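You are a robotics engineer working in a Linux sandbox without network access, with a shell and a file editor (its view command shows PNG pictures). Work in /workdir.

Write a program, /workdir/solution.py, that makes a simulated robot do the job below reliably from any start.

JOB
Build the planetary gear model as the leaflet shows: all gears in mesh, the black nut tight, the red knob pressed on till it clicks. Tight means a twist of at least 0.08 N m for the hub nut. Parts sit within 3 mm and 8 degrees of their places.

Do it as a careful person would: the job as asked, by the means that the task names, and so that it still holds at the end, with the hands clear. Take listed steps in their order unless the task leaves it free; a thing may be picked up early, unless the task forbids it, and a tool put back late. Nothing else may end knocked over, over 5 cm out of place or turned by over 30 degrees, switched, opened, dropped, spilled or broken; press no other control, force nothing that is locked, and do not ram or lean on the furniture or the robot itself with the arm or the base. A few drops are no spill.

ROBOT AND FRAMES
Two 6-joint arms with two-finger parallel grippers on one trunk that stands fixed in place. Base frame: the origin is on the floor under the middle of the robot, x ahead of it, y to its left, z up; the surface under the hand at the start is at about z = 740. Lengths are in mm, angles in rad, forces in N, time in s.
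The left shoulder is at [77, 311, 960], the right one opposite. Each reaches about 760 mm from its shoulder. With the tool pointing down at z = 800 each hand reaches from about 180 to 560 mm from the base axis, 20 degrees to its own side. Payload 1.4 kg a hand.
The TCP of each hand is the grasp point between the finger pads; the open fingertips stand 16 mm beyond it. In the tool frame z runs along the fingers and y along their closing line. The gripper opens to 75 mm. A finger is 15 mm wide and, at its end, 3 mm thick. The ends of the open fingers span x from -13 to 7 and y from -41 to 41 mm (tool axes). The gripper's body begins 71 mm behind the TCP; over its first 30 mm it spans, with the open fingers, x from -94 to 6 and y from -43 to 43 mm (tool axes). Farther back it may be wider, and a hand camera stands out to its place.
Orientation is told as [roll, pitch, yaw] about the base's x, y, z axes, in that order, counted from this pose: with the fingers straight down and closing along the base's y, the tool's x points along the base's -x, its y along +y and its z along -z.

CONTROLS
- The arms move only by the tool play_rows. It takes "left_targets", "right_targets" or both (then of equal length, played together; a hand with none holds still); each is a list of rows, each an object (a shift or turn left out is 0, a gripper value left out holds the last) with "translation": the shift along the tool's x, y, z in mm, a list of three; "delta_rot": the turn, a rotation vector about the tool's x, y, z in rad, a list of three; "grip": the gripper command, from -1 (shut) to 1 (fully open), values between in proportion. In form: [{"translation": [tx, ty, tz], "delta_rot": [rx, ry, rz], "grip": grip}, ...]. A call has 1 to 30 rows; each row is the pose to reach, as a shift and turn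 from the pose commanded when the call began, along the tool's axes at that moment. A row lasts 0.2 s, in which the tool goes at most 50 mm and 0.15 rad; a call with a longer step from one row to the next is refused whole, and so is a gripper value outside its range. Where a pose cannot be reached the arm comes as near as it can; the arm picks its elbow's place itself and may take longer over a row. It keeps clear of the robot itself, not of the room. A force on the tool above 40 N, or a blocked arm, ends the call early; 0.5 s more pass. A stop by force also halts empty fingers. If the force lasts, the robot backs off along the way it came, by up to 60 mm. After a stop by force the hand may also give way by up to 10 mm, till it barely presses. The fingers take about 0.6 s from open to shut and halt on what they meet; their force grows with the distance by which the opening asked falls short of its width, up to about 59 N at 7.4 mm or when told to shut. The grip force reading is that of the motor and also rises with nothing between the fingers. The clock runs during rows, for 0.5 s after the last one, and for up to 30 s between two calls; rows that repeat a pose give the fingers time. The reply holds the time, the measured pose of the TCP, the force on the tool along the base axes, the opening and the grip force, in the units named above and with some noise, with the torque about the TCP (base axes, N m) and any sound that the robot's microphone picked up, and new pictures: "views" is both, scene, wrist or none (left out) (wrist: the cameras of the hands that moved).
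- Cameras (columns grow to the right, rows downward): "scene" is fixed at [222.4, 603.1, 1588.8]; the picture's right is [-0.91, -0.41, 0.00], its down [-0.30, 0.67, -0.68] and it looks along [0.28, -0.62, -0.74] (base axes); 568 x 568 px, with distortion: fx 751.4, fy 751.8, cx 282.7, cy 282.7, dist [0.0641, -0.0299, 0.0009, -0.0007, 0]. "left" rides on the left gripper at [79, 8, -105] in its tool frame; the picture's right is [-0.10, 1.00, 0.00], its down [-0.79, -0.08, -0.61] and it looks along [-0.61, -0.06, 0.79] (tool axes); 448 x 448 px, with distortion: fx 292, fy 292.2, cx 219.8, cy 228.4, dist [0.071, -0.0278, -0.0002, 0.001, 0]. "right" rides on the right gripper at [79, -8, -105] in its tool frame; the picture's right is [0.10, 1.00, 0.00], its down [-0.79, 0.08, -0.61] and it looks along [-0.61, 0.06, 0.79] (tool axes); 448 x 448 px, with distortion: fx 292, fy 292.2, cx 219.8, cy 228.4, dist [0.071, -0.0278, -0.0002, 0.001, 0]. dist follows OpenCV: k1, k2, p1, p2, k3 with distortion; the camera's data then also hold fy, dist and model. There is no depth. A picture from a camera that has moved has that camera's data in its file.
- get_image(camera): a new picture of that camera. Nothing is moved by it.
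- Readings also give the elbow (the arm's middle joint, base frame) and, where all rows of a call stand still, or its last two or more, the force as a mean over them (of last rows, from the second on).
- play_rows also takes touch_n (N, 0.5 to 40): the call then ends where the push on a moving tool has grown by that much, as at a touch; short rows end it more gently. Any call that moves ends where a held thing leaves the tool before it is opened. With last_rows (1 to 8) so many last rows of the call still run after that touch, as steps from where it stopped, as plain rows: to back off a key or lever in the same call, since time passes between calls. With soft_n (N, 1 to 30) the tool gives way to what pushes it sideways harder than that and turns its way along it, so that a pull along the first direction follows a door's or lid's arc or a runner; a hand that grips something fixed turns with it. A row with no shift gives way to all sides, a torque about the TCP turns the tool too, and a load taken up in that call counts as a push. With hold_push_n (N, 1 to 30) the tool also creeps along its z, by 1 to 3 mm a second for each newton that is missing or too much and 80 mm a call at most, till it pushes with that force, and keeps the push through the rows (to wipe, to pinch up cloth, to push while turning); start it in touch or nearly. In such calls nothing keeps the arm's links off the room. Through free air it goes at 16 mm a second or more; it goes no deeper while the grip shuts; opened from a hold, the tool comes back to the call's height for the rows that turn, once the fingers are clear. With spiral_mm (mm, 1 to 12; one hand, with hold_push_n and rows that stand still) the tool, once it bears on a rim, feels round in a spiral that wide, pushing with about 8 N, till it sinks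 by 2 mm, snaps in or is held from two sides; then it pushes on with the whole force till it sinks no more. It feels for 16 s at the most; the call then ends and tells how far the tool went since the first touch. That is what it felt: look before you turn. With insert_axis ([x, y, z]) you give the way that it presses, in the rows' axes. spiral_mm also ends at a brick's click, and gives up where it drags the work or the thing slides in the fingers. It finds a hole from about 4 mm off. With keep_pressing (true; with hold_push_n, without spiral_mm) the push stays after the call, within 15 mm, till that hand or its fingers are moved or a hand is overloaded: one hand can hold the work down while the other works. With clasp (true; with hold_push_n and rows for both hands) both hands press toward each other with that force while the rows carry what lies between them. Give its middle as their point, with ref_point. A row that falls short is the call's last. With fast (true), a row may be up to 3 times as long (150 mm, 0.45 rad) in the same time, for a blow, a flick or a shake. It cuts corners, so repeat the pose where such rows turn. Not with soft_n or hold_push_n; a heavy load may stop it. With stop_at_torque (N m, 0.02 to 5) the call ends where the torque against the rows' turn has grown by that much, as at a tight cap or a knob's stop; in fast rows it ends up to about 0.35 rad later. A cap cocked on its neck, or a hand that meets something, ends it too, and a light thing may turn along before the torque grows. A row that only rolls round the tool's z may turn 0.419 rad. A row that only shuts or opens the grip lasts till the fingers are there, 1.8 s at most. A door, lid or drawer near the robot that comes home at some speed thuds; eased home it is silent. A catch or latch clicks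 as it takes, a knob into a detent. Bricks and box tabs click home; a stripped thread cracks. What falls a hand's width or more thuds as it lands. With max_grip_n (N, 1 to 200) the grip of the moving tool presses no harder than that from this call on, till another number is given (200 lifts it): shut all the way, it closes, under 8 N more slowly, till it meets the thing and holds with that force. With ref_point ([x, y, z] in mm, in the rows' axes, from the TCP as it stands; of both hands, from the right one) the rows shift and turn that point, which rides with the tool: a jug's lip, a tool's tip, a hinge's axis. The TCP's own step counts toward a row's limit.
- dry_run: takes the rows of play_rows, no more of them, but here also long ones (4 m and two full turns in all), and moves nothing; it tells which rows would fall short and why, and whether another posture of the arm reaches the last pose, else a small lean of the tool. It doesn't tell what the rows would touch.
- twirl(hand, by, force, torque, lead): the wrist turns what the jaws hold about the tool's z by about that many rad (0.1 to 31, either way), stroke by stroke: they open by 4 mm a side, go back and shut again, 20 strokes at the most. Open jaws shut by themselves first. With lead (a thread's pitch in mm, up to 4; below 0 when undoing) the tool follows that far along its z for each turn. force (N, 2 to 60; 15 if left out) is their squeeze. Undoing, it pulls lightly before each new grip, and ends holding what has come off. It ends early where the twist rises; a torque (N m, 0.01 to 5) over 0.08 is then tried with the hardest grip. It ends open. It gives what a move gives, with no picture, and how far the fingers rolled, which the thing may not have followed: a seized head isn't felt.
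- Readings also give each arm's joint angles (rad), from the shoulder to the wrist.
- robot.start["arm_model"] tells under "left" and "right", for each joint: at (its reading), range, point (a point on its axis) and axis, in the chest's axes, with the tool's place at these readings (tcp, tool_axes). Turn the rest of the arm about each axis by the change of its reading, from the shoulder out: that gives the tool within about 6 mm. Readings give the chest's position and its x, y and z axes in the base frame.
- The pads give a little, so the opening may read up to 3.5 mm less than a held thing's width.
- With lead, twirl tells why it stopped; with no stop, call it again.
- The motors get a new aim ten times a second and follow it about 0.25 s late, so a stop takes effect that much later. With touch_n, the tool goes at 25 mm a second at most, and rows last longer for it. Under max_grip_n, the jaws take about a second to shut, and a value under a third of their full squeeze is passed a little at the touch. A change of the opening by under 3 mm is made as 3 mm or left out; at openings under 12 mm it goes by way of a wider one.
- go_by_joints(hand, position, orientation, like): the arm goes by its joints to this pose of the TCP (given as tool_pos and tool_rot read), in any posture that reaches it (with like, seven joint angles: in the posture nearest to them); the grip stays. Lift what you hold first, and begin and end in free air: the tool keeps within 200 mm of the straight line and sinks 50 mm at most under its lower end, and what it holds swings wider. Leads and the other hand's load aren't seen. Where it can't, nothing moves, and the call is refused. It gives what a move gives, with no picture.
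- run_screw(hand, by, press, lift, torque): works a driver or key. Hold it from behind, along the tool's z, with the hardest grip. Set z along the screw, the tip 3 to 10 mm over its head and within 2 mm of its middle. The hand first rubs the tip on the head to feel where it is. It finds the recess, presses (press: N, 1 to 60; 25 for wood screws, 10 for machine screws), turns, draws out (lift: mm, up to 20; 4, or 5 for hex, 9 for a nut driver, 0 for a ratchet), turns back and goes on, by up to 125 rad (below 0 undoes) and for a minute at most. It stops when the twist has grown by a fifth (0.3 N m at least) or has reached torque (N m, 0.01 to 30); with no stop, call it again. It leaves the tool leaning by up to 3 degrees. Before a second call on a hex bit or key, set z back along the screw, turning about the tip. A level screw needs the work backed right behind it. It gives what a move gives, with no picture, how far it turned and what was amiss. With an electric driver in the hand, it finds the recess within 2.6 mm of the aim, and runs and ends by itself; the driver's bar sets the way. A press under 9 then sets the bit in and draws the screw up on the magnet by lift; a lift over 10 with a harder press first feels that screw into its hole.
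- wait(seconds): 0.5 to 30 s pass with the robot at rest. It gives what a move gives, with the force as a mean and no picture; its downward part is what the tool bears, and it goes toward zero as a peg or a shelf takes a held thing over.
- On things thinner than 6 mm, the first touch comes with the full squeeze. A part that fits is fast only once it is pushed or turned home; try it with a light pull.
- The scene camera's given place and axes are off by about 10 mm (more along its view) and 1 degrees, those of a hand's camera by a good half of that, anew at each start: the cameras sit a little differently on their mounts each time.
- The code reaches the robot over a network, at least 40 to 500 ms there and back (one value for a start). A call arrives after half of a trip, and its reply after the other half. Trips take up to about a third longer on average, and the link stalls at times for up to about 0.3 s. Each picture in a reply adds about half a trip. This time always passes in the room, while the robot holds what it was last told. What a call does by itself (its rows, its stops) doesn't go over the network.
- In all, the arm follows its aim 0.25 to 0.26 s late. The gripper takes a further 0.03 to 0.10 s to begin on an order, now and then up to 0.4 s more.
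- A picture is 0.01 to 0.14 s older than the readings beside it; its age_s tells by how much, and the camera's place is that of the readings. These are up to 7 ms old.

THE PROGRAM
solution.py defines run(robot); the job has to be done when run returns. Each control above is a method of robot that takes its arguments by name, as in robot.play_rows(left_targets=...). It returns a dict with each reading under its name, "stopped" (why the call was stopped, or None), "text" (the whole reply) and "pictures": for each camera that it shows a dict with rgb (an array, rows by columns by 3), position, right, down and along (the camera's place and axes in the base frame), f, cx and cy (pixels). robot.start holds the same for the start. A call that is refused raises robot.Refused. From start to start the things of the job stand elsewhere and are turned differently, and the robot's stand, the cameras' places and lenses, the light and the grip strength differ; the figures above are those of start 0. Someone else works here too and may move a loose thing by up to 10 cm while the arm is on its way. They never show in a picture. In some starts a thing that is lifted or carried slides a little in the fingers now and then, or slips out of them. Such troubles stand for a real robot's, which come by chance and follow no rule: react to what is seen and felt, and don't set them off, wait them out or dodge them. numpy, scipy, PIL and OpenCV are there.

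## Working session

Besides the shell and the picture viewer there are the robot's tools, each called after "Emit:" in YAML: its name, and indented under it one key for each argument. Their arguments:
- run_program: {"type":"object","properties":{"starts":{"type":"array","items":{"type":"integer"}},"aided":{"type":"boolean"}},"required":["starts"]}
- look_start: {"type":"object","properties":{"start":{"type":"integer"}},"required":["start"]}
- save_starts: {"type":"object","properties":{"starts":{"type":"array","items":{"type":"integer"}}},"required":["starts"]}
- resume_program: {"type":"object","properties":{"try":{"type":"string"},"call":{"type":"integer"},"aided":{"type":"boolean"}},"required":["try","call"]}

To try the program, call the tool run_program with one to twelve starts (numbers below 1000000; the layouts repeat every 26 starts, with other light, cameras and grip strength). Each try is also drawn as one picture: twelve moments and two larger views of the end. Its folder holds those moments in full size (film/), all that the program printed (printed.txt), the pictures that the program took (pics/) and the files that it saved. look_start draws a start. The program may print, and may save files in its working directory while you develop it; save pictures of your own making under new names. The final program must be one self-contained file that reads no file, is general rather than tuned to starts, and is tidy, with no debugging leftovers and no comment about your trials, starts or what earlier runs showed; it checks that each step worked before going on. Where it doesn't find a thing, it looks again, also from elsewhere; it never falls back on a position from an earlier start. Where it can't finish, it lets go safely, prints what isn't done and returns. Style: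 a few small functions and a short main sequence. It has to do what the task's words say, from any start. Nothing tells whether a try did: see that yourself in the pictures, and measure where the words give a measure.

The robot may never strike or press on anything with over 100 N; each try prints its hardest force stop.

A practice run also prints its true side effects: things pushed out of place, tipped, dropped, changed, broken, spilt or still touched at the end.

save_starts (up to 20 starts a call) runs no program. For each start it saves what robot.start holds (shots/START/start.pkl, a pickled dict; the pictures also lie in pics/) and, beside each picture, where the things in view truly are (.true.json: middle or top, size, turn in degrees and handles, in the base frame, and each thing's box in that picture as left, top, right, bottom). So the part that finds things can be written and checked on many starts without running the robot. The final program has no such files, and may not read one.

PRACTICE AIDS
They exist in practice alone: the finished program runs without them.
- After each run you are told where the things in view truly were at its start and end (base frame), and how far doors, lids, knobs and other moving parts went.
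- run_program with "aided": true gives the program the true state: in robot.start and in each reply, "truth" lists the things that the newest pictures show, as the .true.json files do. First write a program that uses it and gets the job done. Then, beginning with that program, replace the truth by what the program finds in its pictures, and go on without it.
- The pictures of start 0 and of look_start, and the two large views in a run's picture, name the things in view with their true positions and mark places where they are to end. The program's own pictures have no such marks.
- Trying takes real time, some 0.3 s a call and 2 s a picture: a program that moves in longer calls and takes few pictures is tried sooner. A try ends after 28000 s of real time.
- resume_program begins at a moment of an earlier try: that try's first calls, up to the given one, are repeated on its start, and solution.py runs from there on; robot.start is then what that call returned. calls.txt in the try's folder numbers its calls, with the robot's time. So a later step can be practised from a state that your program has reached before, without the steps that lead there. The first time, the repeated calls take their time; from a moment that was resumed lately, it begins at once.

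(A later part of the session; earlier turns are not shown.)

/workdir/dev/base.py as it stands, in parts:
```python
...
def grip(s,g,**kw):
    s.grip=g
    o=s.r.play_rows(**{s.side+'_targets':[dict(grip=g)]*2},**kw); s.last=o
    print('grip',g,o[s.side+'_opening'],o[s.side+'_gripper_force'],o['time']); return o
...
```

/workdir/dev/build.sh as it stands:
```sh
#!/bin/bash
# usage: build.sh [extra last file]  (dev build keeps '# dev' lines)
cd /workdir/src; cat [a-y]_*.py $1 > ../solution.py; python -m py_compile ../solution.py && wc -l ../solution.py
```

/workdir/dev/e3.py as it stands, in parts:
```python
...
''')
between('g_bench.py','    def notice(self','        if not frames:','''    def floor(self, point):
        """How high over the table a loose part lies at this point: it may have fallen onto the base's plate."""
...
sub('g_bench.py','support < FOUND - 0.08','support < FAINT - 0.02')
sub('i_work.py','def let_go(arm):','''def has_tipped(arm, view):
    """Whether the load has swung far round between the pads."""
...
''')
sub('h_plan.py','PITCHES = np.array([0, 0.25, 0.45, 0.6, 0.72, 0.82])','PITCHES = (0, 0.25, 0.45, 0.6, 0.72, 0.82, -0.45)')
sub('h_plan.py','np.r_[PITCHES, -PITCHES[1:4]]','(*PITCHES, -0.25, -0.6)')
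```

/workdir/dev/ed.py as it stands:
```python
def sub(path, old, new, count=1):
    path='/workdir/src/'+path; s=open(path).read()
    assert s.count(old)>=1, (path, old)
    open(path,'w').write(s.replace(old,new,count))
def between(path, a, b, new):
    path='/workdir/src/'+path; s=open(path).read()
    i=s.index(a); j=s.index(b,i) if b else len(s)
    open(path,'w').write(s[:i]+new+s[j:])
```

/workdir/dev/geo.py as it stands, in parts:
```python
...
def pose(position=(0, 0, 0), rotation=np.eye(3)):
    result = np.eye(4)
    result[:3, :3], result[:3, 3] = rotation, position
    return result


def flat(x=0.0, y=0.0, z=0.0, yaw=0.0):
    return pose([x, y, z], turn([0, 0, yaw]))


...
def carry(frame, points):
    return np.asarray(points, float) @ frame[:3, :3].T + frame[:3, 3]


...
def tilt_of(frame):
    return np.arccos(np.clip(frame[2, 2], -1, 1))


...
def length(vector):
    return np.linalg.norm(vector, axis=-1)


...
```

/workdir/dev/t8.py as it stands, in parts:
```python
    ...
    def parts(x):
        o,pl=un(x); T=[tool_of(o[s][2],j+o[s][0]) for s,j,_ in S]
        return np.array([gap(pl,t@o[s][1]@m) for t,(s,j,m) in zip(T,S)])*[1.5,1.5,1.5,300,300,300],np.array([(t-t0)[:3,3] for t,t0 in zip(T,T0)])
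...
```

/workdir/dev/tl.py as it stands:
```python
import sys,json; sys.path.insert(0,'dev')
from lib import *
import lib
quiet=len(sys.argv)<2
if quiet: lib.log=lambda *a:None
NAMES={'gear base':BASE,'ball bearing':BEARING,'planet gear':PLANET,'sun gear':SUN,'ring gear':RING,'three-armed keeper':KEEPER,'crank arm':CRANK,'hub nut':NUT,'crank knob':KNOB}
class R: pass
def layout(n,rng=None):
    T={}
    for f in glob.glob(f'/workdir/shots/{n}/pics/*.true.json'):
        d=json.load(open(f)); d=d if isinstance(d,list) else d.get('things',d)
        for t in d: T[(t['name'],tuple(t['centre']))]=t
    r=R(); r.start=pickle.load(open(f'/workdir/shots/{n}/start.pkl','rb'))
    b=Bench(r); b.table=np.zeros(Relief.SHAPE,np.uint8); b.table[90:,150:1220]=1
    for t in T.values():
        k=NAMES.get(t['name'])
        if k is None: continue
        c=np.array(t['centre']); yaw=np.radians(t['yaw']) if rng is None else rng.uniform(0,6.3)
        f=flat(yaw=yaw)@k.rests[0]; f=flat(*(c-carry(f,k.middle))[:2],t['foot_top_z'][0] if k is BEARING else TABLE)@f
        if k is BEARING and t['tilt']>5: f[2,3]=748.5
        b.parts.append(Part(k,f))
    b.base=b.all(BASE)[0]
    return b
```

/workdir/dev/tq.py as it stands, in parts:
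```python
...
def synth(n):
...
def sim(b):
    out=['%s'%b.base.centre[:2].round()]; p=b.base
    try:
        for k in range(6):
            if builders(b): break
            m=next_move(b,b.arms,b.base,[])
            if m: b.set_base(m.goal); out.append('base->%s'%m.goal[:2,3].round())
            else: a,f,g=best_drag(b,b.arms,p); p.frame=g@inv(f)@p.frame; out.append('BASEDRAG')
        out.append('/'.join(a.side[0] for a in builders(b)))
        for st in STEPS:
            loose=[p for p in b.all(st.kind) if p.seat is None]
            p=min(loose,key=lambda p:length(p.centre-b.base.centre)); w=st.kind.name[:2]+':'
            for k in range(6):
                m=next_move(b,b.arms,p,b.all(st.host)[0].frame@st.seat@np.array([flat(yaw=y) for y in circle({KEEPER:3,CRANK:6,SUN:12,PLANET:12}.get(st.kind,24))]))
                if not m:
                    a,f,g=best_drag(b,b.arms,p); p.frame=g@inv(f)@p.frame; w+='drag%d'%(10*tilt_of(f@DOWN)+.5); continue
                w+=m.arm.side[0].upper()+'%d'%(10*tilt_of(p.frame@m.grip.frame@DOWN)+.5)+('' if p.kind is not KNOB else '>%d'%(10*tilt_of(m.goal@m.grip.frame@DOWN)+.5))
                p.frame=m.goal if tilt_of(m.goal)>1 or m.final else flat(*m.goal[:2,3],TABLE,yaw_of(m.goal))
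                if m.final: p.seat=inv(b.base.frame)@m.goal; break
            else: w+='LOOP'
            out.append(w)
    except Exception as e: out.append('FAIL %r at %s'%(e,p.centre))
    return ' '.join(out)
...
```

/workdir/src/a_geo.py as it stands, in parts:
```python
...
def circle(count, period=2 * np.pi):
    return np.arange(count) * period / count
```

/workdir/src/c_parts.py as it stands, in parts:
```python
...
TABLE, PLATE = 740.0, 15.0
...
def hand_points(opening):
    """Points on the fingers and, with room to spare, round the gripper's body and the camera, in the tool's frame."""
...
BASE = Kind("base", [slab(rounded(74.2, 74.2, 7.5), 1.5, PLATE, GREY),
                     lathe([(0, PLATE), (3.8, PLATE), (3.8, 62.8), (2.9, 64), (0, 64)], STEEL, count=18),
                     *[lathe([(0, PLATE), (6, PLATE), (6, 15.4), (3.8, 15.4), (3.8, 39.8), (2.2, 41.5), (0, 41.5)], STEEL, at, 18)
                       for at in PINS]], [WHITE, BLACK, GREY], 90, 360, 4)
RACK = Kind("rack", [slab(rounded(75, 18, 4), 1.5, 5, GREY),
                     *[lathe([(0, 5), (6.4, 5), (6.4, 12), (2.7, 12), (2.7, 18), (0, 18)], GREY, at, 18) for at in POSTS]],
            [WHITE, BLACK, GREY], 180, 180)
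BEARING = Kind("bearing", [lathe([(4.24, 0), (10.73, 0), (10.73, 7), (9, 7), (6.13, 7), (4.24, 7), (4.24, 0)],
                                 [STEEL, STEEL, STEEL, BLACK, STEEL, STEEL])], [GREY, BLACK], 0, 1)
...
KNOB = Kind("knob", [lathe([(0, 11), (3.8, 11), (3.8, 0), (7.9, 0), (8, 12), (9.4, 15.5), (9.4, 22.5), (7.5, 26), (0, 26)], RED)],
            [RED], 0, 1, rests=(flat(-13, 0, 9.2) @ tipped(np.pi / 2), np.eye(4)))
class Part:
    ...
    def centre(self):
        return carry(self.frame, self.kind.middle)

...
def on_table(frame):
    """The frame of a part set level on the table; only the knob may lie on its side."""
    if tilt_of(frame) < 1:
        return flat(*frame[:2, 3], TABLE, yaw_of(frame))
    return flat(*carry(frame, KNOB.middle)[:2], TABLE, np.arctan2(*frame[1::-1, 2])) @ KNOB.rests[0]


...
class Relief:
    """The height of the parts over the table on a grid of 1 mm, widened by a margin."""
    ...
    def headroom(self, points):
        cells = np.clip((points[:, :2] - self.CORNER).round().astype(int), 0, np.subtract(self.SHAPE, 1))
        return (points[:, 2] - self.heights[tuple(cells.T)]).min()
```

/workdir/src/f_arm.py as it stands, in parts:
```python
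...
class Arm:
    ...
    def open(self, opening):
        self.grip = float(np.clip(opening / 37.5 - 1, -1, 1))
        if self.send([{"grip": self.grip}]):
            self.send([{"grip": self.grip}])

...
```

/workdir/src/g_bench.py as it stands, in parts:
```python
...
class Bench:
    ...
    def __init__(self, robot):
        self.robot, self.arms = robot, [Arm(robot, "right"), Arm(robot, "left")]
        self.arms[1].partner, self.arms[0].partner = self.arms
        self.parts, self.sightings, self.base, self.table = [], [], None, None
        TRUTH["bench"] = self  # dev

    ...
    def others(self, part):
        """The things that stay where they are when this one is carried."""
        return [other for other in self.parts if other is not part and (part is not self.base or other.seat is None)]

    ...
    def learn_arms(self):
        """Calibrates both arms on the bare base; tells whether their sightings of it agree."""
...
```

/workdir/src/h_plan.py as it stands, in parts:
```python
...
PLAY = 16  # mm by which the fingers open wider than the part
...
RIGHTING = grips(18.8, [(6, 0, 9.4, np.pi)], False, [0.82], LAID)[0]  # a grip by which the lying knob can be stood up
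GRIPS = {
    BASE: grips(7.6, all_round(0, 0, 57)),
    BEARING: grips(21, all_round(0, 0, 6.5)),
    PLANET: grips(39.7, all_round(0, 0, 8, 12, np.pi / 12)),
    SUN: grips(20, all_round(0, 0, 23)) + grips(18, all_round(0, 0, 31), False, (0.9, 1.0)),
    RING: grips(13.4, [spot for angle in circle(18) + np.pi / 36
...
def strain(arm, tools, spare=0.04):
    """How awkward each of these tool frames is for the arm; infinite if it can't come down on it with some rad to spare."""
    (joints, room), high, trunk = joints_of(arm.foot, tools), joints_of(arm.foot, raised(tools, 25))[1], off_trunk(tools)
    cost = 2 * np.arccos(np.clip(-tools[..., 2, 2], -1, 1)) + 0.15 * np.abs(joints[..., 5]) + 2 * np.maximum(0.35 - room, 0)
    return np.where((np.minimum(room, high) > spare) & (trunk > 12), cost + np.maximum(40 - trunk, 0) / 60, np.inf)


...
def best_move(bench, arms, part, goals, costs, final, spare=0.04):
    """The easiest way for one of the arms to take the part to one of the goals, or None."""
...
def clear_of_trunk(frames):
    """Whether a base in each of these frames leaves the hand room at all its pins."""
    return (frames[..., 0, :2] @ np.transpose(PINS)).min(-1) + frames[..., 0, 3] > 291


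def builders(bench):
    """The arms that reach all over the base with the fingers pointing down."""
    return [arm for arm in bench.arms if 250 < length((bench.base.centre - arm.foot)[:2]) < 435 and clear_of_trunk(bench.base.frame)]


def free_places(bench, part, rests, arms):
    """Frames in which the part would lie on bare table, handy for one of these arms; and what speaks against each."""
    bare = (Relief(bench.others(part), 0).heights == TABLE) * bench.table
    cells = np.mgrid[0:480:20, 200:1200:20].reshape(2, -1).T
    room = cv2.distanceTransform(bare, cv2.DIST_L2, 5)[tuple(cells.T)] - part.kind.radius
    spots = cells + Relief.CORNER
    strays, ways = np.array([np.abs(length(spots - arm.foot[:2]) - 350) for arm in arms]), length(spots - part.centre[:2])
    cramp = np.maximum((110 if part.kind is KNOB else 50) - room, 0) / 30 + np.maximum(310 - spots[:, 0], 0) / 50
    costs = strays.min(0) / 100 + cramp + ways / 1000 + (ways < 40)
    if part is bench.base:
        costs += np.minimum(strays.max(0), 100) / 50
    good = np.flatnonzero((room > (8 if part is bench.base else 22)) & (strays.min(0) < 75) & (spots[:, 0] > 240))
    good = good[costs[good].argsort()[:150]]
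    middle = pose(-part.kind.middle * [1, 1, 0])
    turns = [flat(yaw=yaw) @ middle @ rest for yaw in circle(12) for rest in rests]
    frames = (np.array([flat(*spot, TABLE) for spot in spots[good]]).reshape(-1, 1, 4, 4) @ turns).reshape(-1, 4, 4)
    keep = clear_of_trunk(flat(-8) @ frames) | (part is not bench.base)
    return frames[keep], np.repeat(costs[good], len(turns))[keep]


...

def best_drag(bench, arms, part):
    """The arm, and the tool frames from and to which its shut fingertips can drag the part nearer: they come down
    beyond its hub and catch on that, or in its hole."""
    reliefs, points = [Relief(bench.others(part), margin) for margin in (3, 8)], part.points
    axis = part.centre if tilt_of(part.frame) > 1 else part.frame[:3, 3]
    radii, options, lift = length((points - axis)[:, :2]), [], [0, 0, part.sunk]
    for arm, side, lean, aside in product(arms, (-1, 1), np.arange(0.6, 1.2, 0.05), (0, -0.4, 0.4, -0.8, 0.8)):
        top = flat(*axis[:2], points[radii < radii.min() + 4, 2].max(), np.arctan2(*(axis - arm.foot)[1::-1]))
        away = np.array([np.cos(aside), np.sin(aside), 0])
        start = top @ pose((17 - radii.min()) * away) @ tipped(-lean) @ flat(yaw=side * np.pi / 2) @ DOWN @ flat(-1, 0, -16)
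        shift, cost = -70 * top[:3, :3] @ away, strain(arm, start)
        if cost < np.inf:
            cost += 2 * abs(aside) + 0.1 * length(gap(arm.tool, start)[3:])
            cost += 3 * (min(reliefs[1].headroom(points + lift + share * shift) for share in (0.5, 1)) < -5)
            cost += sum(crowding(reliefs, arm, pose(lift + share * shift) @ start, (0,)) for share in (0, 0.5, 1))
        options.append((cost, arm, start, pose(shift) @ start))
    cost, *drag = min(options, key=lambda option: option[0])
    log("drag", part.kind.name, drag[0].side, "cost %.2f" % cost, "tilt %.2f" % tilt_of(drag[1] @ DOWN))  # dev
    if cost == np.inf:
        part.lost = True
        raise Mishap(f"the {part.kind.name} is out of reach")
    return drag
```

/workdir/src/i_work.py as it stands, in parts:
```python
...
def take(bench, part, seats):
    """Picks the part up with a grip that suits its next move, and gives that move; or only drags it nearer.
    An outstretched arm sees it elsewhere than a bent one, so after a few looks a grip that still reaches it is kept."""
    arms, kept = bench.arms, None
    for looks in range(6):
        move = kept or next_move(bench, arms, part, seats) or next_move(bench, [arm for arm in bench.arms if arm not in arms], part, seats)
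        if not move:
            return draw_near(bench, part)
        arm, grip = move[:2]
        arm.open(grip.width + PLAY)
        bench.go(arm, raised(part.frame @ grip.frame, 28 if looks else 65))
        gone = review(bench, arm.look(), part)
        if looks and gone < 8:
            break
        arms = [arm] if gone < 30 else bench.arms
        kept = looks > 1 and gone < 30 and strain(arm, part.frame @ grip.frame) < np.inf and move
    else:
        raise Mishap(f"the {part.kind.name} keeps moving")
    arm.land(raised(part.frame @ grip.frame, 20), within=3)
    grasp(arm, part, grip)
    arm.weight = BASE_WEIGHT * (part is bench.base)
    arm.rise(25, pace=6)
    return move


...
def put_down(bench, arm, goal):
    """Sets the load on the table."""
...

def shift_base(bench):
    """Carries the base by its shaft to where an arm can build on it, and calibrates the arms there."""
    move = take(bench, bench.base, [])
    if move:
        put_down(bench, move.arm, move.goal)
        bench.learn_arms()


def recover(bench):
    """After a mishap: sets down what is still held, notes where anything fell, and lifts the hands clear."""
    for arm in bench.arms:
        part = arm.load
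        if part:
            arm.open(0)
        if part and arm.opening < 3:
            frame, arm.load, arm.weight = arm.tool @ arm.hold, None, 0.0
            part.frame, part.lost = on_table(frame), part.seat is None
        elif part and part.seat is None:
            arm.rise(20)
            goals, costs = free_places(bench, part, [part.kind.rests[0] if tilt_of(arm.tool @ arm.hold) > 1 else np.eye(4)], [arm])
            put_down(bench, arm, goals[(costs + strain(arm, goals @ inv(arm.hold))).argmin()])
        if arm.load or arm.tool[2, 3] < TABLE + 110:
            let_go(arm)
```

```bash
cd /workdir/dev && python - <<'E'
from ed import *
between('h_plan.py','def free_places','def best_drag','''def free_places(bench, part, rest, arms, distance=350):
    """Frames in which the part would lie like rest on bare table, at about this distance from one of the arms;
    and what speaks against each."""
    bare = (Relief(bench.others(part), 0).heights == TABLE) * bench.table
    cells = np.mgrid[0:580:20, 200:1200:20].reshape(2, -1).T
    room = cv2.distanceTransform(bare, cv2.DIST_L2, 5)[tuple(cells.T)] - part.kind.radius
    spots = cells + Relief.CORNER
    strays, ways = np.array([np.abs(length(spots - arm.foot[:2]) - distance) for arm in arms]), length(spots - part.centre[:2])
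    cramp = np.maximum((110 if part.kind is KNOB else 50) - room, 0) / 30 + np.maximum(310 - spots[:, 0], 0) / 50
    costs = strays.min(0) / 100 + cramp + ways / 1000 + (ways < 40)
    if part is bench.base:
        costs += np.minimum(strays.max(0), 100) / 50
    good = np.flatnonzero((room > (8 if part is bench.base else 22)) & (strays.min(0) < 75) & (spots[:, 0] > 240))
    good = good[costs[good].argsort()[:150]]
    turns = [flat(yaw=yaw) @ pose(-part.kind.middle * [1, 1, 0]) @ rest for yaw in circle(12)]
    frames = (np.array([flat(*spot, TABLE) for spot in spots[good]]).reshape(-1, 1, 4, 4) @ turns).reshape(-1, 4, 4)
    keep = clear_of_trunk(flat(-8) @ frames) | (part is not bench.base)
    return frames[keep], np.repeat(costs[good], len(turns))[keep]


def moves(bench, arms, part, seats):
    """Moves in the order in which they are wanted, None for each that can't be made: straight to a seat; upright to a place
    from which it can go there; for the lying knob, to where it can be stood up; for the base, into the other arm's reach."""
    takers = len(seats) and builders(bench) or bench.arms
    yield best_move(bench, arms, part, seats, 0, True, 0.28 if builders(bench) else 0.04)
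    goals, costs = free_places(bench, part, np.eye(4), takers)
    costs += 3 * np.min([strain(arm, goals @ grip.frame) for arm in takers for grip in GRIPS[part.kind] if grip.fits], 0)
    yield best_move(bench, arms, part, goals, costs, False)
    if tilt_of(part.frame) > 1:
        goals, costs = free_places(bench, part, KNOB.rests[0], takers)
        tools, relief, points = goals @ RIGHTING.frame, Relief(bench.others(part), 12), hand_points(RIGHTING.width + PLAY)
        costs += 3 * np.min([strain(arm, tools) for arm in takers], 0) + [9 * (relief.headroom(carry(tool, points)) < -3.5) for tool in tools]
        yield best_move(bench, arms, part, goals, costs, False)
    if part is bench.base:
        for arm in arms:
            yield best_move(bench, [arm], part, *free_places(bench, part, np.eye(4), [arm.partner], 550), False)


def next_move(bench, arms, part, seats):
    """The most wanted move that one of these arms can make, else one by the other arm; or None."""
    rest = [arm for arm in bench.arms if arm not in arms]
    return next((move for group in (arms, rest) if group for move in moves(bench, group, part, seats) if move), None)


''')
sub('i_work.py','''kept or next_move(bench, arms, part, seats) or next_move(bench, [arm for arm in bench.arms if arm not in arms], part, seats)''','kept or next_move(bench, arms, part, seats)')
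sub('i_work.py','[part.kind.rests[0] if tilt_of(arm.tool @ arm.hold) > 1 else np.eye(4)]','part.kind.rests[0] if tilt_of(arm.tool @ arm.hold) > 1 else np.eye(4)')
E
cat > t39.py <<'E'
from tq import *
for n in map(int,sys.argv[1:]): print(sim(synth(n)))
E
python t39.py 75 81 103 212 312
(timeout 500 python tq.py 400 1400 2 > /tmp/q0.txt &  timeout 500 python tq.py 401 1400 2 > /tmp/q1.txt; wait); cat /tmp/q[01].txt | wc -l; grep -h -E "FAIL|LOOP|BASEDRAG|base->.*base->" /tmp/q[01].txt | cut -c1-220; grep -h -o -E " ..:drag" /tmp/q[01].txt | sort | uniq -c;  grep -h -o "kn:[^ ]*" /tmp/q[01].txt | awk '{print gsub(/[RL]/,"")}' | sort | uniq -c
```

```text
[328. -42.] r/l be:L0 be:L0 be:L0 pl:L0 pl:L5L0 pl:R7L0 su:L0 ri:R6R0 ke:L3 cr:R3 nu:R0 kn:R0>0R8>8R0>0
[ 389. -282.] r be:R0 be:R3 be:L0R0 pl:R0 pl:R7R0 pl:L0R0 su:R0 ri:R0 ke:L3R0 cr:R3 nu:R0 kn:R0>0R8>8R0>0
[ 341. -243.] r be:L0R0 be:L0R0 be:L0R0 pl:L0R0 pl:L0R0 pl:L0R0 su:L7R0 ri:R5R0 ke:L5R0 cr:L0R0 nu:R0 kn:R3>3R9>7R0>0
[ 623. -106.] BASEDRAG base->[ 590. -100.] base->[ 570. -140.] base->[ 590. -100.] base->[ 570. -140.] base->[ 590. -100.]  be:L0L0L0L0L0L0LOOP be:L0L0R0R0R0R0LOOP be:R0 pl:R0R0R0R0R0R0LOOP pl:R0R0R0R0R0R0LOOP pl:R3 su:R0R0R0R0R0R0LOOP ri:R3 ke:L6R3 cr:R0 nu:R0R0R0R0R0R0LOOP kn:R0>0R8>8R0>0
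[ 607. -106.] base->[590. -20.] base->[590. -20.] base->[590. -20.] base->[590. -20.] base->[590. -20.] base->[590. -20.]  be:L0R0R0R0R0R0LOOP be:L0L0L0L0L0L0LOOP be:L0L0L0L0L0L0LOOP pl:L0L0L0L0L0L0LOOP pl:R0R0R0R0R0R0LOOP pl:R0R0R0R0R0R0LOOP su:L0L0L0L0L0L0LOOP ri:R0R0R0R0R0R0LOOP ke:L8R0R0R0R0R0LOOP cr:R0R0R0R0R0R0LOOP nu:R0R0R0R0R0R0LOOP kn:R0>0R8>8R0>0
338
634 [ 632. -169.] base->[550. -80.] base->[410. 360.] l be:L0 be:L0 be:L0 pl:L0 pl:L0 pl:L7L0 su:L0 ri:R0L0 ke:L3 cr:R0L0 nu:R0L0 kn:R6>9L0>0 3s
477 [ 594. -127.] base->[510. -20.] base->[390. 400.] l be:L0 be:L0 be:L0 pl:L0 pl:L0 pl:drag9L6L0 su:R0L0 ri:R0L0 ke:L0 cr:R0L0 nu:R0L0 kn:R0>0L9>7L0>0 4s
605 [ 581. -199.] BASEDRAG BASEDRAG r be:R0 be:R3 be:L0R0 pl:R0 pl:R7R0 pl:L0R0 su:R5R0 ri:R0 ke:L0R0 cr:R0 FAIL Mishap('the nut is out of reach') at [ 403.39 -190.4   747.5 ] 4s
735 [ 609. -179.] BASEDRAG BASEDRAG r be:R0 be:R3 be:L0R0 pl:R0 pl:L7R0 pl:L0R0 su:L6R0 ri:R0 ke:L3R0 cr:R0 nu:R0 FAIL Mishap('the knob is out of reach') at [ 439.53 -176.22  749.2 ] 4s
      1  cr:drag
     92  pl:drag
    172 2
    164 3
```

```bash
cd /workdir/dev && python - <<'E'
from ed import *
sub('h_plan.py','''def free_places(bench, part, rest, arms, distance=350):
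    """Frames in which the part would lie like rest on bare table, at about this distance from one of the arms;
    and what speaks against each."""''','''def free_places(bench, part, rest, arms):
    """Frames in which the part would lie like rest on bare table, handy for one of these arms; and what speaks against each."""''')
sub('h_plan.py','0:580:20','0:480:20')
sub('h_plan.py','- distance) for arm','- 350) for arm')
sub('h_plan.py','''        costs += np.minimum(strays.max(0), 100) / 50
''','''        costs += np.minimum(strays.max(0), 100) / 50
    elif bench.site is not None:
        room = np.minimum(room, length(spots - bench.site) - BASE.radius - part.kind.radius)
''')
sub('h_plan.py','''    if part is bench.base:
        for arm in arms:
            yield best_move(bench, [arm], part, *free_places(bench, part, np.eye(4), [arm.partner], 550), False)
''','')
sub('h_plan.py','''to where it can be stood up; for the base, into the other arm's reach."""''','''to where it can be stood up."""''')
sub('h_plan.py','def best_drag','''def first_to_move(bench):
    """The base, if there is room for it where it can be built on; else a loose part on the emptiest such site,
    which is kept free from now on."""
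    base, cleared = bench.base, copy(bench)
    if next_move(bench, bench.arms, base, []):
        return base
    loose = [part for part in bench.others(base) if part.kind not in (RACK, BEARING) and not part.lost]
    cleared.parts = [part for part in bench.parts if part not in loose]
    goals, costs = free_places(cleared, base, np.eye(4), bench.arms)
    costs += sum(3 * (length(goals[:, :2, 3] - part.centre[:2]) < BASE.radius + part.kind.radius + 10) for part in loose)
    move = best_move(cleared, bench.arms, base, goals, costs, False)
    if not move:
        return base
    bench.site = move.goal[:2, 3]
    return min(loose, key=lambda part: length(part.centre[:2] - bench.site) - part.kind.radius)


def best_drag''')
between('i_work.py','def shift_base','def recover','''def shift_base(bench):
    """Carries the base by its shaft to where an arm can build on it, and calibrates the arms there; or only makes room for it."""
    part = first_to_move(bench)
    move = take(bench, part, [])
    if move:
        put_down(bench, move.arm, move.goal)
    if move and part is bench.base:
        bench.site = None
        bench.learn_arms()


''')
sub('g_bench.py','self.parts, self.sightings, self.base, self.table = [], [], None, None','self.parts, self.sightings, self.base, self.table, self.site = [], [], None, None, None')
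s=open('tq.py').read()
s=s.replace('''            m=next_move(b,b.arms,b.base,[])
            if m:''','''            p=first_to_move(b); m=next_move(b,b.arms,p,[])
            if m and p is not b.base: p.frame=on_table(m.goal); out.append('ROOM %s'%p.kind.name)
            elif m:''')
open('tq.py','w').write(s)
E
python t39.py 212 312 634 477 605 735
(timeout 500 python tq.py 800 1400 2 > /tmp/q0.txt &  timeout 500 python tq.py 801 1400 2 > /tmp/q1.txt; wait); cat /tmp/q[01].txt | wc -l; grep -h -E "FAIL|LOOP|BASEDRAG|ROOM|base->.*base->" /tmp/q[01].txt | cut -c1-220; grep -h -o -E " ..:drag" /tmp/q[01].txt | sort | uniq -c;  grep -h -o "kn:[^ ]*" /tmp/q[01].txt | awk '{print gsub(/[RL]/,"")}' | sort | uniq -c
```

```text
[ 623. -106.] ROOM ring base->[ 350. -500.] r be:R0 be:R3 be:L0R0 pl:R0 pl:R0 pl:L0R0 su:R0 ri:R0 ke:L6R0 cr:R0 nu:R0 kn:R0>0R8>8R0>0
[ 607. -106.] ROOM crank base->[ 330. -500.] r be:R0 be:R3 be:L0R0 pl:R0 pl:R0 pl:L0R0 su:L0R0 ri:R0 ke:L5R0 cr:R0 nu:R0 kn:R6>9R0>0
[ 632. -169.] ROOM sun base->[330. -20.] r/l be:L0 be:L0 be:L0 pl:L0 pl:L0 pl:L7L0 su:L0 ri:R0 ke:L3 cr:R0R0 nu:R0 kn:R6>9R0>0
[ 594. -127.] ROOM planet base->[330. -20.] r/l be:L0 be:L0 be:L0 pl:L0 pl:L0 pl:drag9L6L0 su:R0 ri:R0 ke:L0 cr:R0 nu:R0 kn:R0>0R8>8R0>0
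[ 581. -199.] ROOM crank base->[ 390. -340.] r be:R0 be:R3 be:L0R0 pl:R0 pl:R7R0 pl:L0R0 su:R5R0 ri:R0 ke:L0R0 cr:R0 nu:R0 kn:R0>0R9>7R0>0
[ 609. -179.] ROOM knob base->[ 450. -180.] r be:R0 be:R3 be:L0R0 pl:R0 pl:L7R0 pl:L0R0 su:L6R0 ri:R0 ke:L3R0 cr:R0 nu:R0 kn:R9>7R0>0
310
941 [ 577. -130.] ROOM planet base->[ 350. -180.] r be:R0 be:L3 be:L0R0 pl:R0 pl:L0R0 pl:L0R0 su:R0 ri:R0 ke:L3R0 cr:R0 nu:R0 kn:R0>0R8>8R0>0 4s
      2  cr:drag
      1  ke:drag
     79  pl:drag
    151 2
    159 3
```

```bash
cd /workdir/dev && cat > t40.py <<'E'
from tq import *
for n in range(*map(int,sys.argv[1:])):
    b=synth(n); rng=np.random.default_rng(n+7)
    p=b.parts[rng.integers(4,len(b.parts))]; old=p.frame
    for k in range(200):
        a=rng.uniform(0,6.3); p.frame=flat(*rng.uniform(40,100)*np.array([np.cos(a),np.sin(a)]))@old; O=[q for q in b.parts if q is not p]
        if Relief(O,6).headroom(p.points*[1,1,0]+[0,0,TABLE])>-.1 and Relief([p],6).headroom(np.concatenate([q.points for q in O])*[1,1,0]+[0,0,TABLE])>-.1: break
    else: p.frame=old
    print(n,p.kind.name,p.centre[:2].round(),sim(b),flush=True)
E
(timeout 420 python t40.py 2000 3000 > /tmp/q0.txt &  timeout 420 python tp.py > /tmp/p.txt; timeout 150 python t40.py 3000 4000 > /tmp/q1.txt; wait); cat /tmp/q[01].txt | wc -l; grep -h -E "FAIL|LOOP|BASEDRAG|base->.*base->" /tmp/q[01].txt | cut -c1-240; wc -l /tmp/p.txt; grep -E "FAIL|LOOP" /tmp/p.txt
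```

```text
168
52 /tmp/p.txt
```

```bash
cd /workdir && cat > src/z_room.py <<'E'
_moves = moves
def moves(bench, arms, part, seats):
    if part is bench.base and length(part.centre[:2] - [602, -103]) < 15:
        arms = [a for a in arms if a.side == 'right']
    return _moves(bench, arms, part, seats)
E
dev/build.sh z_room.py; find runs -name 'v*.pkl' -delete; rm -rf runs/0[0-2]*/pics runs/0[0-2]*/film; du -sh runs
```

```text
1814 ../solution.py
4.5G	runs
```

Emit:
run_program:
  starts: [114,123,124,125,126,128,129,130,131,140,144,147]
  aided: true

```text
start 114: the program ran to its end; ended at 1684 s after 738 calls; force stops 0; side effects: none; picture: runs/042_start114/film.png
truly, at the start (base frame, mm): gear base middle [386.0, -43.0, 772.0], turned 106.0 degrees; ball bearing middle [460.0, 212.0, 755.0], turned -90.0 degrees; planet gear middle [511.0, 231.0, 748.0], turned 78.0 degrees; ball bearing middle [460.0, 160.0, 755.0], turned -90.0 degrees; planet gear middle [538.0, -58.0, 748.0], turned -12.0 degrees; ball bearing middle [458.0, 122.0, 752.0], turned -88.0 degrees; planet gear middle [752.0, 192.0, 748.0], turned -100.0 degrees; sun gear middle [370.0, 165.0, 758.0], turned -7.0 degrees; ring gear middle [612.0, -309.0, 747.0], turned 3.0 degrees; three-armed keeper middle [611.0, 179.0, 744.0], turned 90.0 degrees; crank arm middle [508.0, -217.0, 750.0], turned -100.0 degrees; hub nut middle [575.0, -209.0, 747.0], turned 107.0 degrees; crank knob middle [399.0, -290.0, 749.0], turned -49.0 degrees
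truly, at the end (base frame, mm): gear base middle [385.0, -44.0, 772.0], turned 106.0 degrees; planet gear middle [412.0, -68.0, 763.0], turned 27.0 degrees; planet gear middle [350.0, -54.0, 763.0], turned 87.0 degrees; planet gear middle [394.0, -9.0, 763.0], turned -124.0 degrees; sun gear middle [386.0, -43.0, 772.0], turned 9.0 degrees; ring gear middle [386.0, -43.0, 761.0], turned -20.0 degrees; three-armed keeper middle [388.0, -31.0, 775.0], turned -14.0 degrees; crank arm middle [377.0, -66.0, 790.0], turned -111.0 degrees; hub nut middle [385.0, -44.0, 799.0], turned 49.0 degrees; crank knob middle [367.0, -93.0, 802.0], turned 110.0 degrees
The twist on the nut has risen by 0.28 N m.
The model is built.

start 123: the program ran to its end; ended at 1616 s after 824 calls; force stops 0; side effects: none; picture: runs/042_start123/film.png
truly, at the start (base frame, mm): gear base middle [539.0, -188.0, 772.0], turned 30.0 degrees; ball bearing middle [460.0, 112.0, 755.0], turned -90.0 degrees; planet gear middle [298.0, -128.0, 748.0], turned -130.0 degrees; ball bearing middle [460.0, 60.0, 755.0], turned -90.0 degrees; planet gear middle [401.0, 237.0, 748.0], turned 103.0 degrees; ball bearing middle [460.0, 8.0, 755.0], turned -90.0 degrees; planet gear middle [645.0, 258.0, 748.0], turned 115.0 degrees; sun gear middle [734.0, 200.0, 758.0], turned 147.0 degrees; ring gear middle [614.0, -469.0, 747.0], turned -84.0 degrees; three-armed keeper middle [617.0, 59.0, 744.0], turned 122.0 degrees; crank arm middle [385.0, -200.0, 750.0], turned 122.0 degrees; hub nut middle [460.0, -50.0, 747.0], turned 18.0 degrees; crank knob middle [489.0, -398.0, 749.0], turned -114.0 degrees
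truly, at the end (base frame, mm): gear base middle [334.0, -482.0, 772.0], turned 21.0 degrees; planet gear middle [321.0, -448.0, 763.0], turned -115.0 degrees; planet gear middle [312.0, -510.0, 763.0], turned -86.0 degrees; planet gear middle [370.0, -488.0, 763.0], turned -57.0 degrees; sun gear middle [334.0, -482.0, 772.0], turned 38.0 degrees; ring gear middle [335.0, -482.0, 761.0], turned 146.0 degrees; three-armed keeper middle [347.0, -484.0, 775.0], turned -99.0 degrees; crank arm middle [312.0, -473.0, 790.0], turned 158.0 degrees; hub nut middle [334.0, -482.0, 799.0], turned 12.0 degrees; crank knob middle [285.0, -462.0, 802.0], turned 52.0 degrees
The twist on the nut has risen by 0.56 N m.
The model is built.

start 124: the program ran to its end; ended at 596 s after 328 calls; force stops 0; side effects: none; picture: runs/042_start124/film.png
truly, at the start (base frame, mm): gear base middle [428.0, -72.0, 772.0], turned 83.0 degrees; ball bearing middle [460.0, 162.0, 755.0], turned -90.0 degrees; planet gear middle [750.0, 173.0, 748.0], turned -104.0 degrees; ball bearing middle [460.0, 110.0, 755.0], turned -90.0 degrees; planet gear middle [684.0, -49.0, 748.0], turned -112.0 degrees; ball bearing middle [460.0, 58.0, 755.0], turned -90.0 degrees; planet gear middle [624.0, -153.0, 748.0], turned 97.0 degrees; sun gear middle [596.0, 229.0, 758.0], turned -68.0 degrees; ring gear middle [569.0, -274.0, 747.0], turned 69.0 degrees; three-armed keeper middle [599.0, 102.0, 744.0], turned 120.0 degrees; crank arm middle [416.0, -203.0, 750.0], turned 16.0 degrees; hub nut middle [433.0, -377.0, 747.0], turned 49.0 degrees; crank knob middle [362.0, -361.0, 749.0], turned 82.0 degrees
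truly, at the end (base frame, mm): gear base middle [428.0, -72.0, 772.0], turned 83.0 degrees; ball bearing middle [463.0, 162.0, 758.0], turned -86.0 degrees; planet gear middle [750.0, 173.0, 748.0], turned -104.0 degrees; ball bearing middle [441.0, -106.0, 759.0], turned 112.0 degrees; planet gear middle [684.0, -49.0, 748.0], turned -112.0 degrees; ball bearing middle [392.0, -68.0, 759.0], turned 113.0 degrees; planet gear middle [624.0, -153.0, 748.0], turned 97.0 degrees; sun gear middle [596.0, 229.0, 758.0], turned -68.0 degrees; ring gear middle [569.0, -274.0, 747.0], turned 69.0 degrees; three-armed keeper middle [599.0, 102.0, 744.0], turned 120.0 degrees; crank arm middle [416.0, -203.0, 750.0], turned 16.0 degrees; hub nut middle [433.0, -377.0, 747.0], turned 49.0 degrees; crank knob middle [362.0, -361.0, 749.0], turned 82.0 degrees
Setback: the bearing isn't where it was
Setback: the bearing isn't where it was
Setback: the bearing isn't where it was
Setback: the bearing isn't where it was
Setback: the bearing isn't where it was
Setback: the bearing isn't where it was
Setback: the bearing isn't where it was
Setback: the bearing isn't where it was
Setback: the bearing isn't where it was
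Setback: the bearing isn't where it was
Setback: the bearing isn't where it was
Setback: the bearing isn't where it was
Stopped: the bearing isn't where it was. Not done: the bearing put on, the planet put on, the planet put on, the planet put on, the sun put on, the ring put on, the keeper put on, the crank put on, the nut put on, the nut tightened, the knob put on

start 125: the program ran to its end; ended at 1786 s after 796 calls; force stops 0; side effects: none; picture: runs/042_start125/film.png
truly, at the start (base frame, mm): gear base middle [317.0, -180.0, 772.0], turned -160.0 degrees; ball bearing middle [460.0, 112.0, 755.0], turned -90.0 degrees; planet gear middle [664.0, -91.0, 748.0], turned -66.0 degrees; ball bearing middle [460.0, 59.0, 755.0], turned -85.0 degrees; planet gear middle [390.0, 203.0, 748.0], turned 31.0 degrees; ball bearing middle [456.0, -6.0, 752.0], turned -89.0 degrees; planet gear middle [498.0, -173.0, 748.0], turned -156.0 degrees; sun gear middle [314.0, -26.0, 758.0], turned 99.0 degrees; ring gear middle [514.0, -291.0, 747.0], turned -79.0 degrees; three-armed keeper middle [628.0, 141.0, 744.0], turned 75.0 degrees; crank arm middle [525.0, -474.0, 750.0], turned 155.0 degrees; hub nut middle [292.0, -389.0, 747.0], turned 88.0 degrees; crank knob middle [644.0, -313.0, 749.0], turned 63.0 degrees
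truly, at the end (base frame, mm): gear base middle [355.0, -160.0, 772.0], turned -157.0 degrees; planet gear middle [318.0, -156.0, 763.0], turned -115.0 degrees; sun gear middle [354.0, -160.0, 772.0], turned 74.0 degrees; ring gear middle [355.0, -160.0, 761.0], turned -73.0 degrees; three-armed keeper middle [342.0, -158.0, 775.0], turned 83.0 degrees; crank arm middle [331.0, -166.0, 790.0], turned -165.0 degrees; crank knob middle [303.0, -174.0, 802.0], turned -48.0 degrees
The twist on the nut has risen by 0.61 N m.
The model is built.

start 126: the program ran to its end; ended at 1456 s after 759 calls; force stops 0; side effects: none; picture: runs/042_start126/film.png
truly, at the start (base frame, mm): gear base middle [401.0, 51.0, 772.0], turned 97.0 degrees; ball bearing middle [460.0, 262.0, 755.0], turned -90.0 degrees; planet gear middle [662.0, 160.0, 748.0], turned 63.0 degrees; ball bearing middle [460.0, 210.0, 755.0], turned -90.0 degrees; planet gear middle [600.0, 35.0, 748.0], turned -167.0 degrees; ball bearing middle [460.0, 158.0, 755.0], turned -90.0 degrees; planet gear middle [668.0, 21.0, 748.0], turned -107.0 degrees; sun gear middle [402.0, 224.0, 758.0], turned -128.0 degrees; ring gear middle [633.0, -110.0, 747.0], turned -164.0 degrees; three-armed keeper middle [605.0, 279.0, 744.0], turned 98.0 degrees; crank arm middle [541.0, 40.0, 750.0], turned 90.0 degrees; hub nut middle [555.0, -270.0, 747.0], turned -101.0 degrees; crank knob middle [514.0, -126.0, 749.0], turned -163.0 degrees
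truly, at the end (base frame, mm): gear base middle [402.0, 50.0, 772.0], turned 97.0 degrees; planet gear middle [366.0, 46.0, 763.0], turned -126.0 degrees; planet gear middle [423.0, 21.0, 763.0], turned -156.0 degrees; planet gear middle [416.0, 83.0, 763.0], turned 85.0 degrees; sun gear middle [402.0, 50.0, 772.0], turned -161.0 degrees; ring gear middle [402.0, 50.0, 761.0], turned -108.0 degrees; three-armed keeper middle [389.0, 49.0, 775.0], turned 97.0 degrees; crank arm middle [384.0, 66.0, 790.0], turned 138.0 degrees; hub nut middle [402.0, 50.0, 799.0], turned -48.0 degrees; crank knob middle [363.0, 85.0, 802.0], turned -100.0 degrees
The twist on the nut has risen by 0.40 N m.
The model is built.

start 128: the program ran to its end; ended at 1550 s after 797 calls; force stops 0; side effects: none; picture: runs/042_start128/film.png
truly, at the start (base frame, mm): gear base middle [569.0, -79.0, 772.0], turned -79.0 degrees; ball bearing middle [460.0, 212.0, 755.0], turned -90.0 degrees; planet gear middle [326.0, 76.0, 748.0], turned -79.0 degrees; ball bearing middle [460.0, 160.0, 755.0], turned -90.0 degrees; planet gear middle [427.0, -119.0, 748.0], turned 48.0 degrees; ball bearing middle [460.0, 108.0, 755.0], turned -90.0 degrees; planet gear middle [500.0, 277.0, 748.0], turned 69.0 degrees; sun gear middle [580.0, 67.0, 758.0], turned -3.0 degrees; ring gear middle [586.0, -350.0, 747.0], turned -62.0 degrees; three-armed keeper middle [647.0, 221.0, 744.0], turned 50.0 degrees; crank arm middle [355.0, -156.0, 750.0], turned 90.0 degrees; hub nut middle [446.0, -4.0, 747.0], turned 155.0 degrees; crank knob middle [468.0, -342.0, 749.0], turned -108.0 degrees
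truly, at the end (base frame, mm): gear base middle [365.0, -474.0, 772.0], turned -120.0 degrees; planet gear middle [365.0, -438.0, 763.0], turned -75.0 degrees; planet gear middle [396.0, -492.0, 763.0], turned -16.0 degrees; planet gear middle [333.0, -492.0, 763.0], turned -135.0 degrees; sun gear middle [365.0, -474.0, 772.0], turned -134.0 degrees; ring gear middle [365.0, -474.0, 761.0], turned -15.0 degrees; three-armed keeper middle [376.0, -481.0, 775.0], turned -121.0 degrees; crank arm middle [388.0, -479.0, 790.0], turned -14.0 degrees; hub nut middle [365.0, -474.0, 799.0], turned 109.0 degrees; crank knob middle [416.0, -486.0, 802.0], turned -149.0 degrees
The twist on the nut has risen by 0.52 N m.
The model is built.

start 129: the program ran to its end; ended at 1715 s after 769 calls; force stops 0; side effects: none; picture: runs/042_start129/film.png
truly, at the start (base frame, mm): gear base middle [581.0, -114.0, 772.0], turned -84.0 degrees; ball bearing middle [460.0, 112.0, 755.0], turned -90.0 degrees; planet gear middle [609.0, 31.0, 748.0], turned 54.0 degrees; ball bearing middle [460.0, 60.0, 755.0], turned -90.0 degrees; planet gear middle [344.0, -28.0, 748.0], turned 151.0 degrees; ball bearing middle [460.0, 8.0, 755.0], turned -90.0 degrees; planet gear middle [669.0, -273.0, 748.0], turned 158.0 degrees; sun gear middle [473.0, -254.0, 758.0], turned -158.0 degrees; ring gear middle [651.0, -479.0, 747.0], turned 10.0 degrees; three-armed keeper middle [567.0, 167.0, 744.0], turned 82.0 degrees; crank arm middle [564.0, -360.0, 750.0], turned 9.0 degrees; hub nut middle [285.0, -218.0, 747.0], turned 156.0 degrees; crank knob middle [445.0, -190.0, 749.0], turned -29.0 degrees
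truly, at the end (base frame, mm): gear base middle [370.0, -457.0, 772.0], turned -122.0 degrees; planet gear middle [338.0, -474.0, 763.0], turned -108.0 degrees; planet gear middle [371.0, -420.0, 763.0], turned 101.0 degrees; planet gear middle [400.0, -476.0, 763.0], turned 101.0 degrees; sun gear middle [370.0, -457.0, 772.0], turned 165.0 degrees; ring gear middle [370.0, -457.0, 761.0], turned 63.0 degrees; three-armed keeper middle [370.0, -444.0, 775.0], turned -2.0 degrees; crank arm middle [393.0, -462.0, 790.0], turned -14.0 degrees; hub nut middle [370.0, -457.0, 799.0], turned 64.0 degrees; crank knob middle [421.0, -469.0, 802.0], turned -103.0 degrees
The twist on the nut has risen by 0.47 N m.
The model is built.

start 130: the program ran to its end; ended at 1672 s after 865 calls; force stops 0; side effects: none; picture: runs/042_start130/film.png
truly, at the start (base frame, mm): gear base middle [521.0, -78.0, 772.0], turned 89.0 degrees; ball bearing middle [460.0, 162.0, 755.0], turned -90.0 degrees; planet gear middle [659.0, -18.0, 748.0], turned -6.0 degrees; ball bearing middle [460.0, 110.0, 755.0], turned -90.0 degrees; planet gear middle [393.0, 223.0, 748.0], turned -34.0 degrees; ball bearing middle [460.0, 58.0, 755.0], turned -90.0 degrees; planet gear middle [543.0, 252.0, 748.0], turned 46.0 degrees; sun gear middle [646.0, 237.0, 758.0], turned 27.0 degrees; ring gear middle [529.0, -305.0, 747.0], turned -88.0 degrees; three-armed keeper middle [571.0, 97.0, 744.0], turned 71.0 degrees; crank arm middle [283.0, -109.0, 750.0], turned 23.0 degrees; hub nut middle [353.0, -162.0, 747.0], turned 11.0 degrees; crank knob middle [333.0, -370.0, 749.0], turned -165.0 degrees
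truly, at the end (base frame, mm): gear base middle [436.0, -499.0, 772.0], turned 150.0 degrees; planet gear middle [418.0, -531.0, 763.0], turned -77.0 degrees; planet gear middle [472.0, -500.0, 763.0], turned -167.0 degrees; planet gear middle [417.0, -468.0, 763.0], turned -167.0 degrees; sun gear middle [436.0, -499.0, 772.0], turned -105.0 degrees; ring gear middle [436.0, -499.0, 761.0], turned -135.0 degrees; three-armed keeper middle [429.0, -488.0, 775.0], turned 30.0 degrees; crank arm middle [453.0, -516.0, 790.0], turned -45.0 degrees; hub nut middle [436.0, -499.0, 799.0], turned -48.0 degrees; crank knob middle [474.0, -537.0, 802.0], turned -151.0 degrees
The twist on the nut has risen by 0.26 N m.
The model is built.

start 131: the program ran to its end; ended at 1553 s after 802 calls; force stops 0; side effects: none; picture: runs/042_start131/film.png
truly, at the start (base frame, mm): gear base middle [354.0, -185.0, 772.0], turned -160.0 degrees; ball bearing middle [460.0, 112.0, 755.0], turned -90.0 degrees; planet gear middle [630.0, -82.0, 748.0], turned 90.0 degrees; ball bearing middle [460.0, 60.0, 755.0], turned -90.0 degrees; planet gear middle [559.0, 204.0, 748.0], turned -173.0 degrees; ball bearing middle [460.0, 8.0, 755.0], turned -90.0 degrees; planet gear middle [369.0, 7.0, 748.0], turned -162.0 degrees; sun gear middle [363.0, 162.0, 758.0], turned 169.0 degrees; ring gear middle [587.0, -298.0, 747.0], turned 30.0 degrees; three-armed keeper middle [601.0, 50.0, 744.0], turned 107.0 degrees; crank arm middle [712.0, -482.0, 750.0], turned 15.0 degrees; hub nut middle [625.0, -170.0, 747.0], turned 130.0 degrees; crank knob middle [528.0, -121.0, 749.0], turned 139.0 degrees
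truly, at the end (base frame, mm): gear base middle [353.0, -186.0, 772.0], turned -160.0 degrees; planet gear middle [377.0, -159.0, 763.0], turned 156.0 degrees; planet gear middle [317.0, -180.0, 763.0], turned 155.0 degrees; planet gear middle [365.0, -221.0, 763.0], turned 125.0 degrees; sun gear middle [353.0, -186.0, 772.0], turned 152.0 degrees; ring gear middle [353.0, -187.0, 761.0], turned -15.0 degrees; three-armed keeper middle [340.0, -184.0, 775.0], turned 80.0 degrees; crank arm middle [374.0, -174.0, 790.0], turned 31.0 degrees; hub nut middle [353.0, -186.0, 799.0], turned 114.0 degrees; crank knob middle [399.0, -160.0, 802.0], turned 92.0 degrees
The twist on the nut has risen by 0.65 N m.
The model is built.

start 140: the program ran to its end; ended at 1413 s after 711 calls; force stops 0; side effects: none; picture: runs/042_start140/film.png
truly, at the start (base frame, mm): gear base middle [386.0, -43.0, 772.0], turned 106.0 degrees; ball bearing middle [460.0, 212.0, 755.0], turned -90.0 degrees; planet gear middle [511.0, 231.0, 748.0], turned 78.0 degrees; ball bearing middle [460.0, 160.0, 755.0], turned -90.0 degrees; planet gear middle [538.0, -58.0, 748.0], turned -12.0 degrees; ball bearing middle [458.0, 122.0, 752.0], turned -88.0 degrees; planet gear middle [752.0, 192.0, 748.0], turned -100.0 degrees; sun gear middle [370.0, 165.0, 758.0], turned -7.0 degrees; ring gear middle [612.0, -309.0, 747.0], turned 3.0 degrees; three-armed keeper middle [611.0, 179.0, 744.0], turned 90.0 degrees; crank arm middle [508.0, -217.0, 750.0], turned -100.0 degrees; hub nut middle [575.0, -209.0, 747.0], turned 107.0 degrees; crank knob middle [399.0, -290.0, 749.0], turned -49.0 degrees
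truly, at the end (base frame, mm): gear base middle [385.0, -43.0, 772.0], turned 106.0 degrees; planet gear middle [412.0, -68.0, 763.0], turned 23.0 degrees; planet gear middle [350.0, -54.0, 763.0], turned -125.0 degrees; planet gear middle [394.0, -8.0, 763.0], turned -126.0 degrees; sun gear middle [385.0, -43.0, 772.0], turned 41.0 degrees; ring gear middle [385.0, -44.0, 761.0], turned -31.0 degrees; three-armed keeper middle [389.0, -31.0, 775.0], turned -14.0 degrees; crank arm middle [367.0, -59.0, 790.0], turned -139.0 degrees; crank knob middle [346.0, -78.0, 802.0], turned 112.0 degrees
The twist on the nut has risen by 0.28 N m.
The model is built.

start 144: the program ran to its end; ended at 1772 s after 821 calls; force stops 0; side effects: none; picture: runs/042_start144/film.png
truly, at the start (base frame, mm): gear base middle [602.0, -103.0, 772.0], turned 35.0 degrees; ball bearing middle [460.0, 212.0, 755.0], turned -90.0 degrees; planet gear middle [413.0, 288.0, 748.0], turned 172.0 degrees; ball bearing middle [460.0, 160.0, 755.0], turned -90.0 degrees; planet gear middle [402.0, -176.0, 748.0], turned -102.0 degrees; ball bearing middle [460.0, 108.0, 755.0], turned -90.0 degrees; planet gear middle [427.0, -46.0, 748.0], turned 115.0 degrees; sun gear middle [305.0, 62.0, 758.0], turned -19.0 degrees; ring gear middle [436.0, -373.0, 747.0], turned 31.0 degrees; three-armed keeper middle [624.0, 262.0, 744.0], turned 109.0 degrees; crank arm middle [645.0, -308.0, 750.0], turned -116.0 degrees; hub nut middle [374.0, 26.0, 747.0], turned -96.0 degrees; crank knob middle [427.0, -237.0, 749.0], turned 110.0 degrees
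truly, at the end (base frame, mm): gear base middle [387.0, -400.0, 772.0], turned 0.0 degrees; planet gear middle [418.0, -418.0, 763.0], turned 10.0 degrees; planet gear middle [387.0, -364.0, 763.0], turned -78.0 degrees; planet gear middle [356.0, -418.0, 763.0], turned -18.0 degrees; sun gear middle [388.0, -400.0, 772.0], turned -70.0 degrees; ring gear middle [387.0, -400.0, 761.0], turned 54.0 degrees; three-armed keeper middle [388.0, -387.0, 775.0], turned 0.0 degrees; crank arm middle [364.0, -396.0, 790.0], turned 171.0 degrees; hub nut middle [387.0, -400.0, 799.0], turned -157.0 degrees; crank knob middle [335.0, -392.0, 802.0], turned -90.0 degrees
The twist on the nut has risen by 0.39 N m.
The model is built.

start 147: the program ran to its end; ended at 1942 s after 898 calls; force stops 0; side effects: none; picture: runs/042_start147/film.png
truly, at the start (base frame, mm): gear base middle [356.0, -206.0, 772.0], turned -2.0 degrees; ball bearing middle [460.0, 162.0, 755.0], turned -91.0 degrees; planet gear middle [761.0, 208.0, 748.0], turned -29.0 degrees; ball bearing middle [460.0, 110.0, 755.0], turned -90.0 degrees; planet gear middle [681.0, -45.0, 748.0], turned 145.0 degrees; ball bearing middle [460.0, 58.0, 755.0], turned -90.0 degrees; planet gear middle [391.0, 138.0, 748.0], turned 72.0 degrees; sun gear middle [534.0, 19.0, 758.0], turned -148.0 degrees; ring gear middle [559.0, -147.0, 747.0], turned 0.0 degrees; three-armed keeper middle [542.0, 150.0, 744.0], turned 86.0 degrees; crank arm middle [611.0, -403.0, 750.0], turned -115.0 degrees; hub nut middle [323.0, 48.0, 747.0], turned 57.0 degrees; crank knob middle [501.0, -314.0, 749.0], turned 101.0 degrees
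truly, at the end (base frame, mm): gear base middle [356.0, -207.0, 772.0], turned -2.0 degrees; planet gear middle [386.0, -226.0, 763.0], turned 162.0 degrees; planet gear middle [323.0, -224.0, 763.0], turned 131.0 degrees; planet gear middle [357.0, -171.0, 763.0], turned 98.0 degrees; sun gear middle [355.0, -207.0, 772.0], turned -165.0 degrees; ring gear middle [356.0, -207.0, 761.0], turned 42.0 degrees; three-armed keeper middle [366.0, -214.0, 775.0], turned -122.0 degrees; crank arm middle [332.0, -213.0, 791.0], turned -165.0 degrees; hub nut middle [356.0, -207.0, 799.0], turned 24.0 degrees; crank knob middle [304.0, -220.0, 803.0], turned -74.0 degrees
The twist on the nut has risen by 0.41 N m.
The model is built.
```

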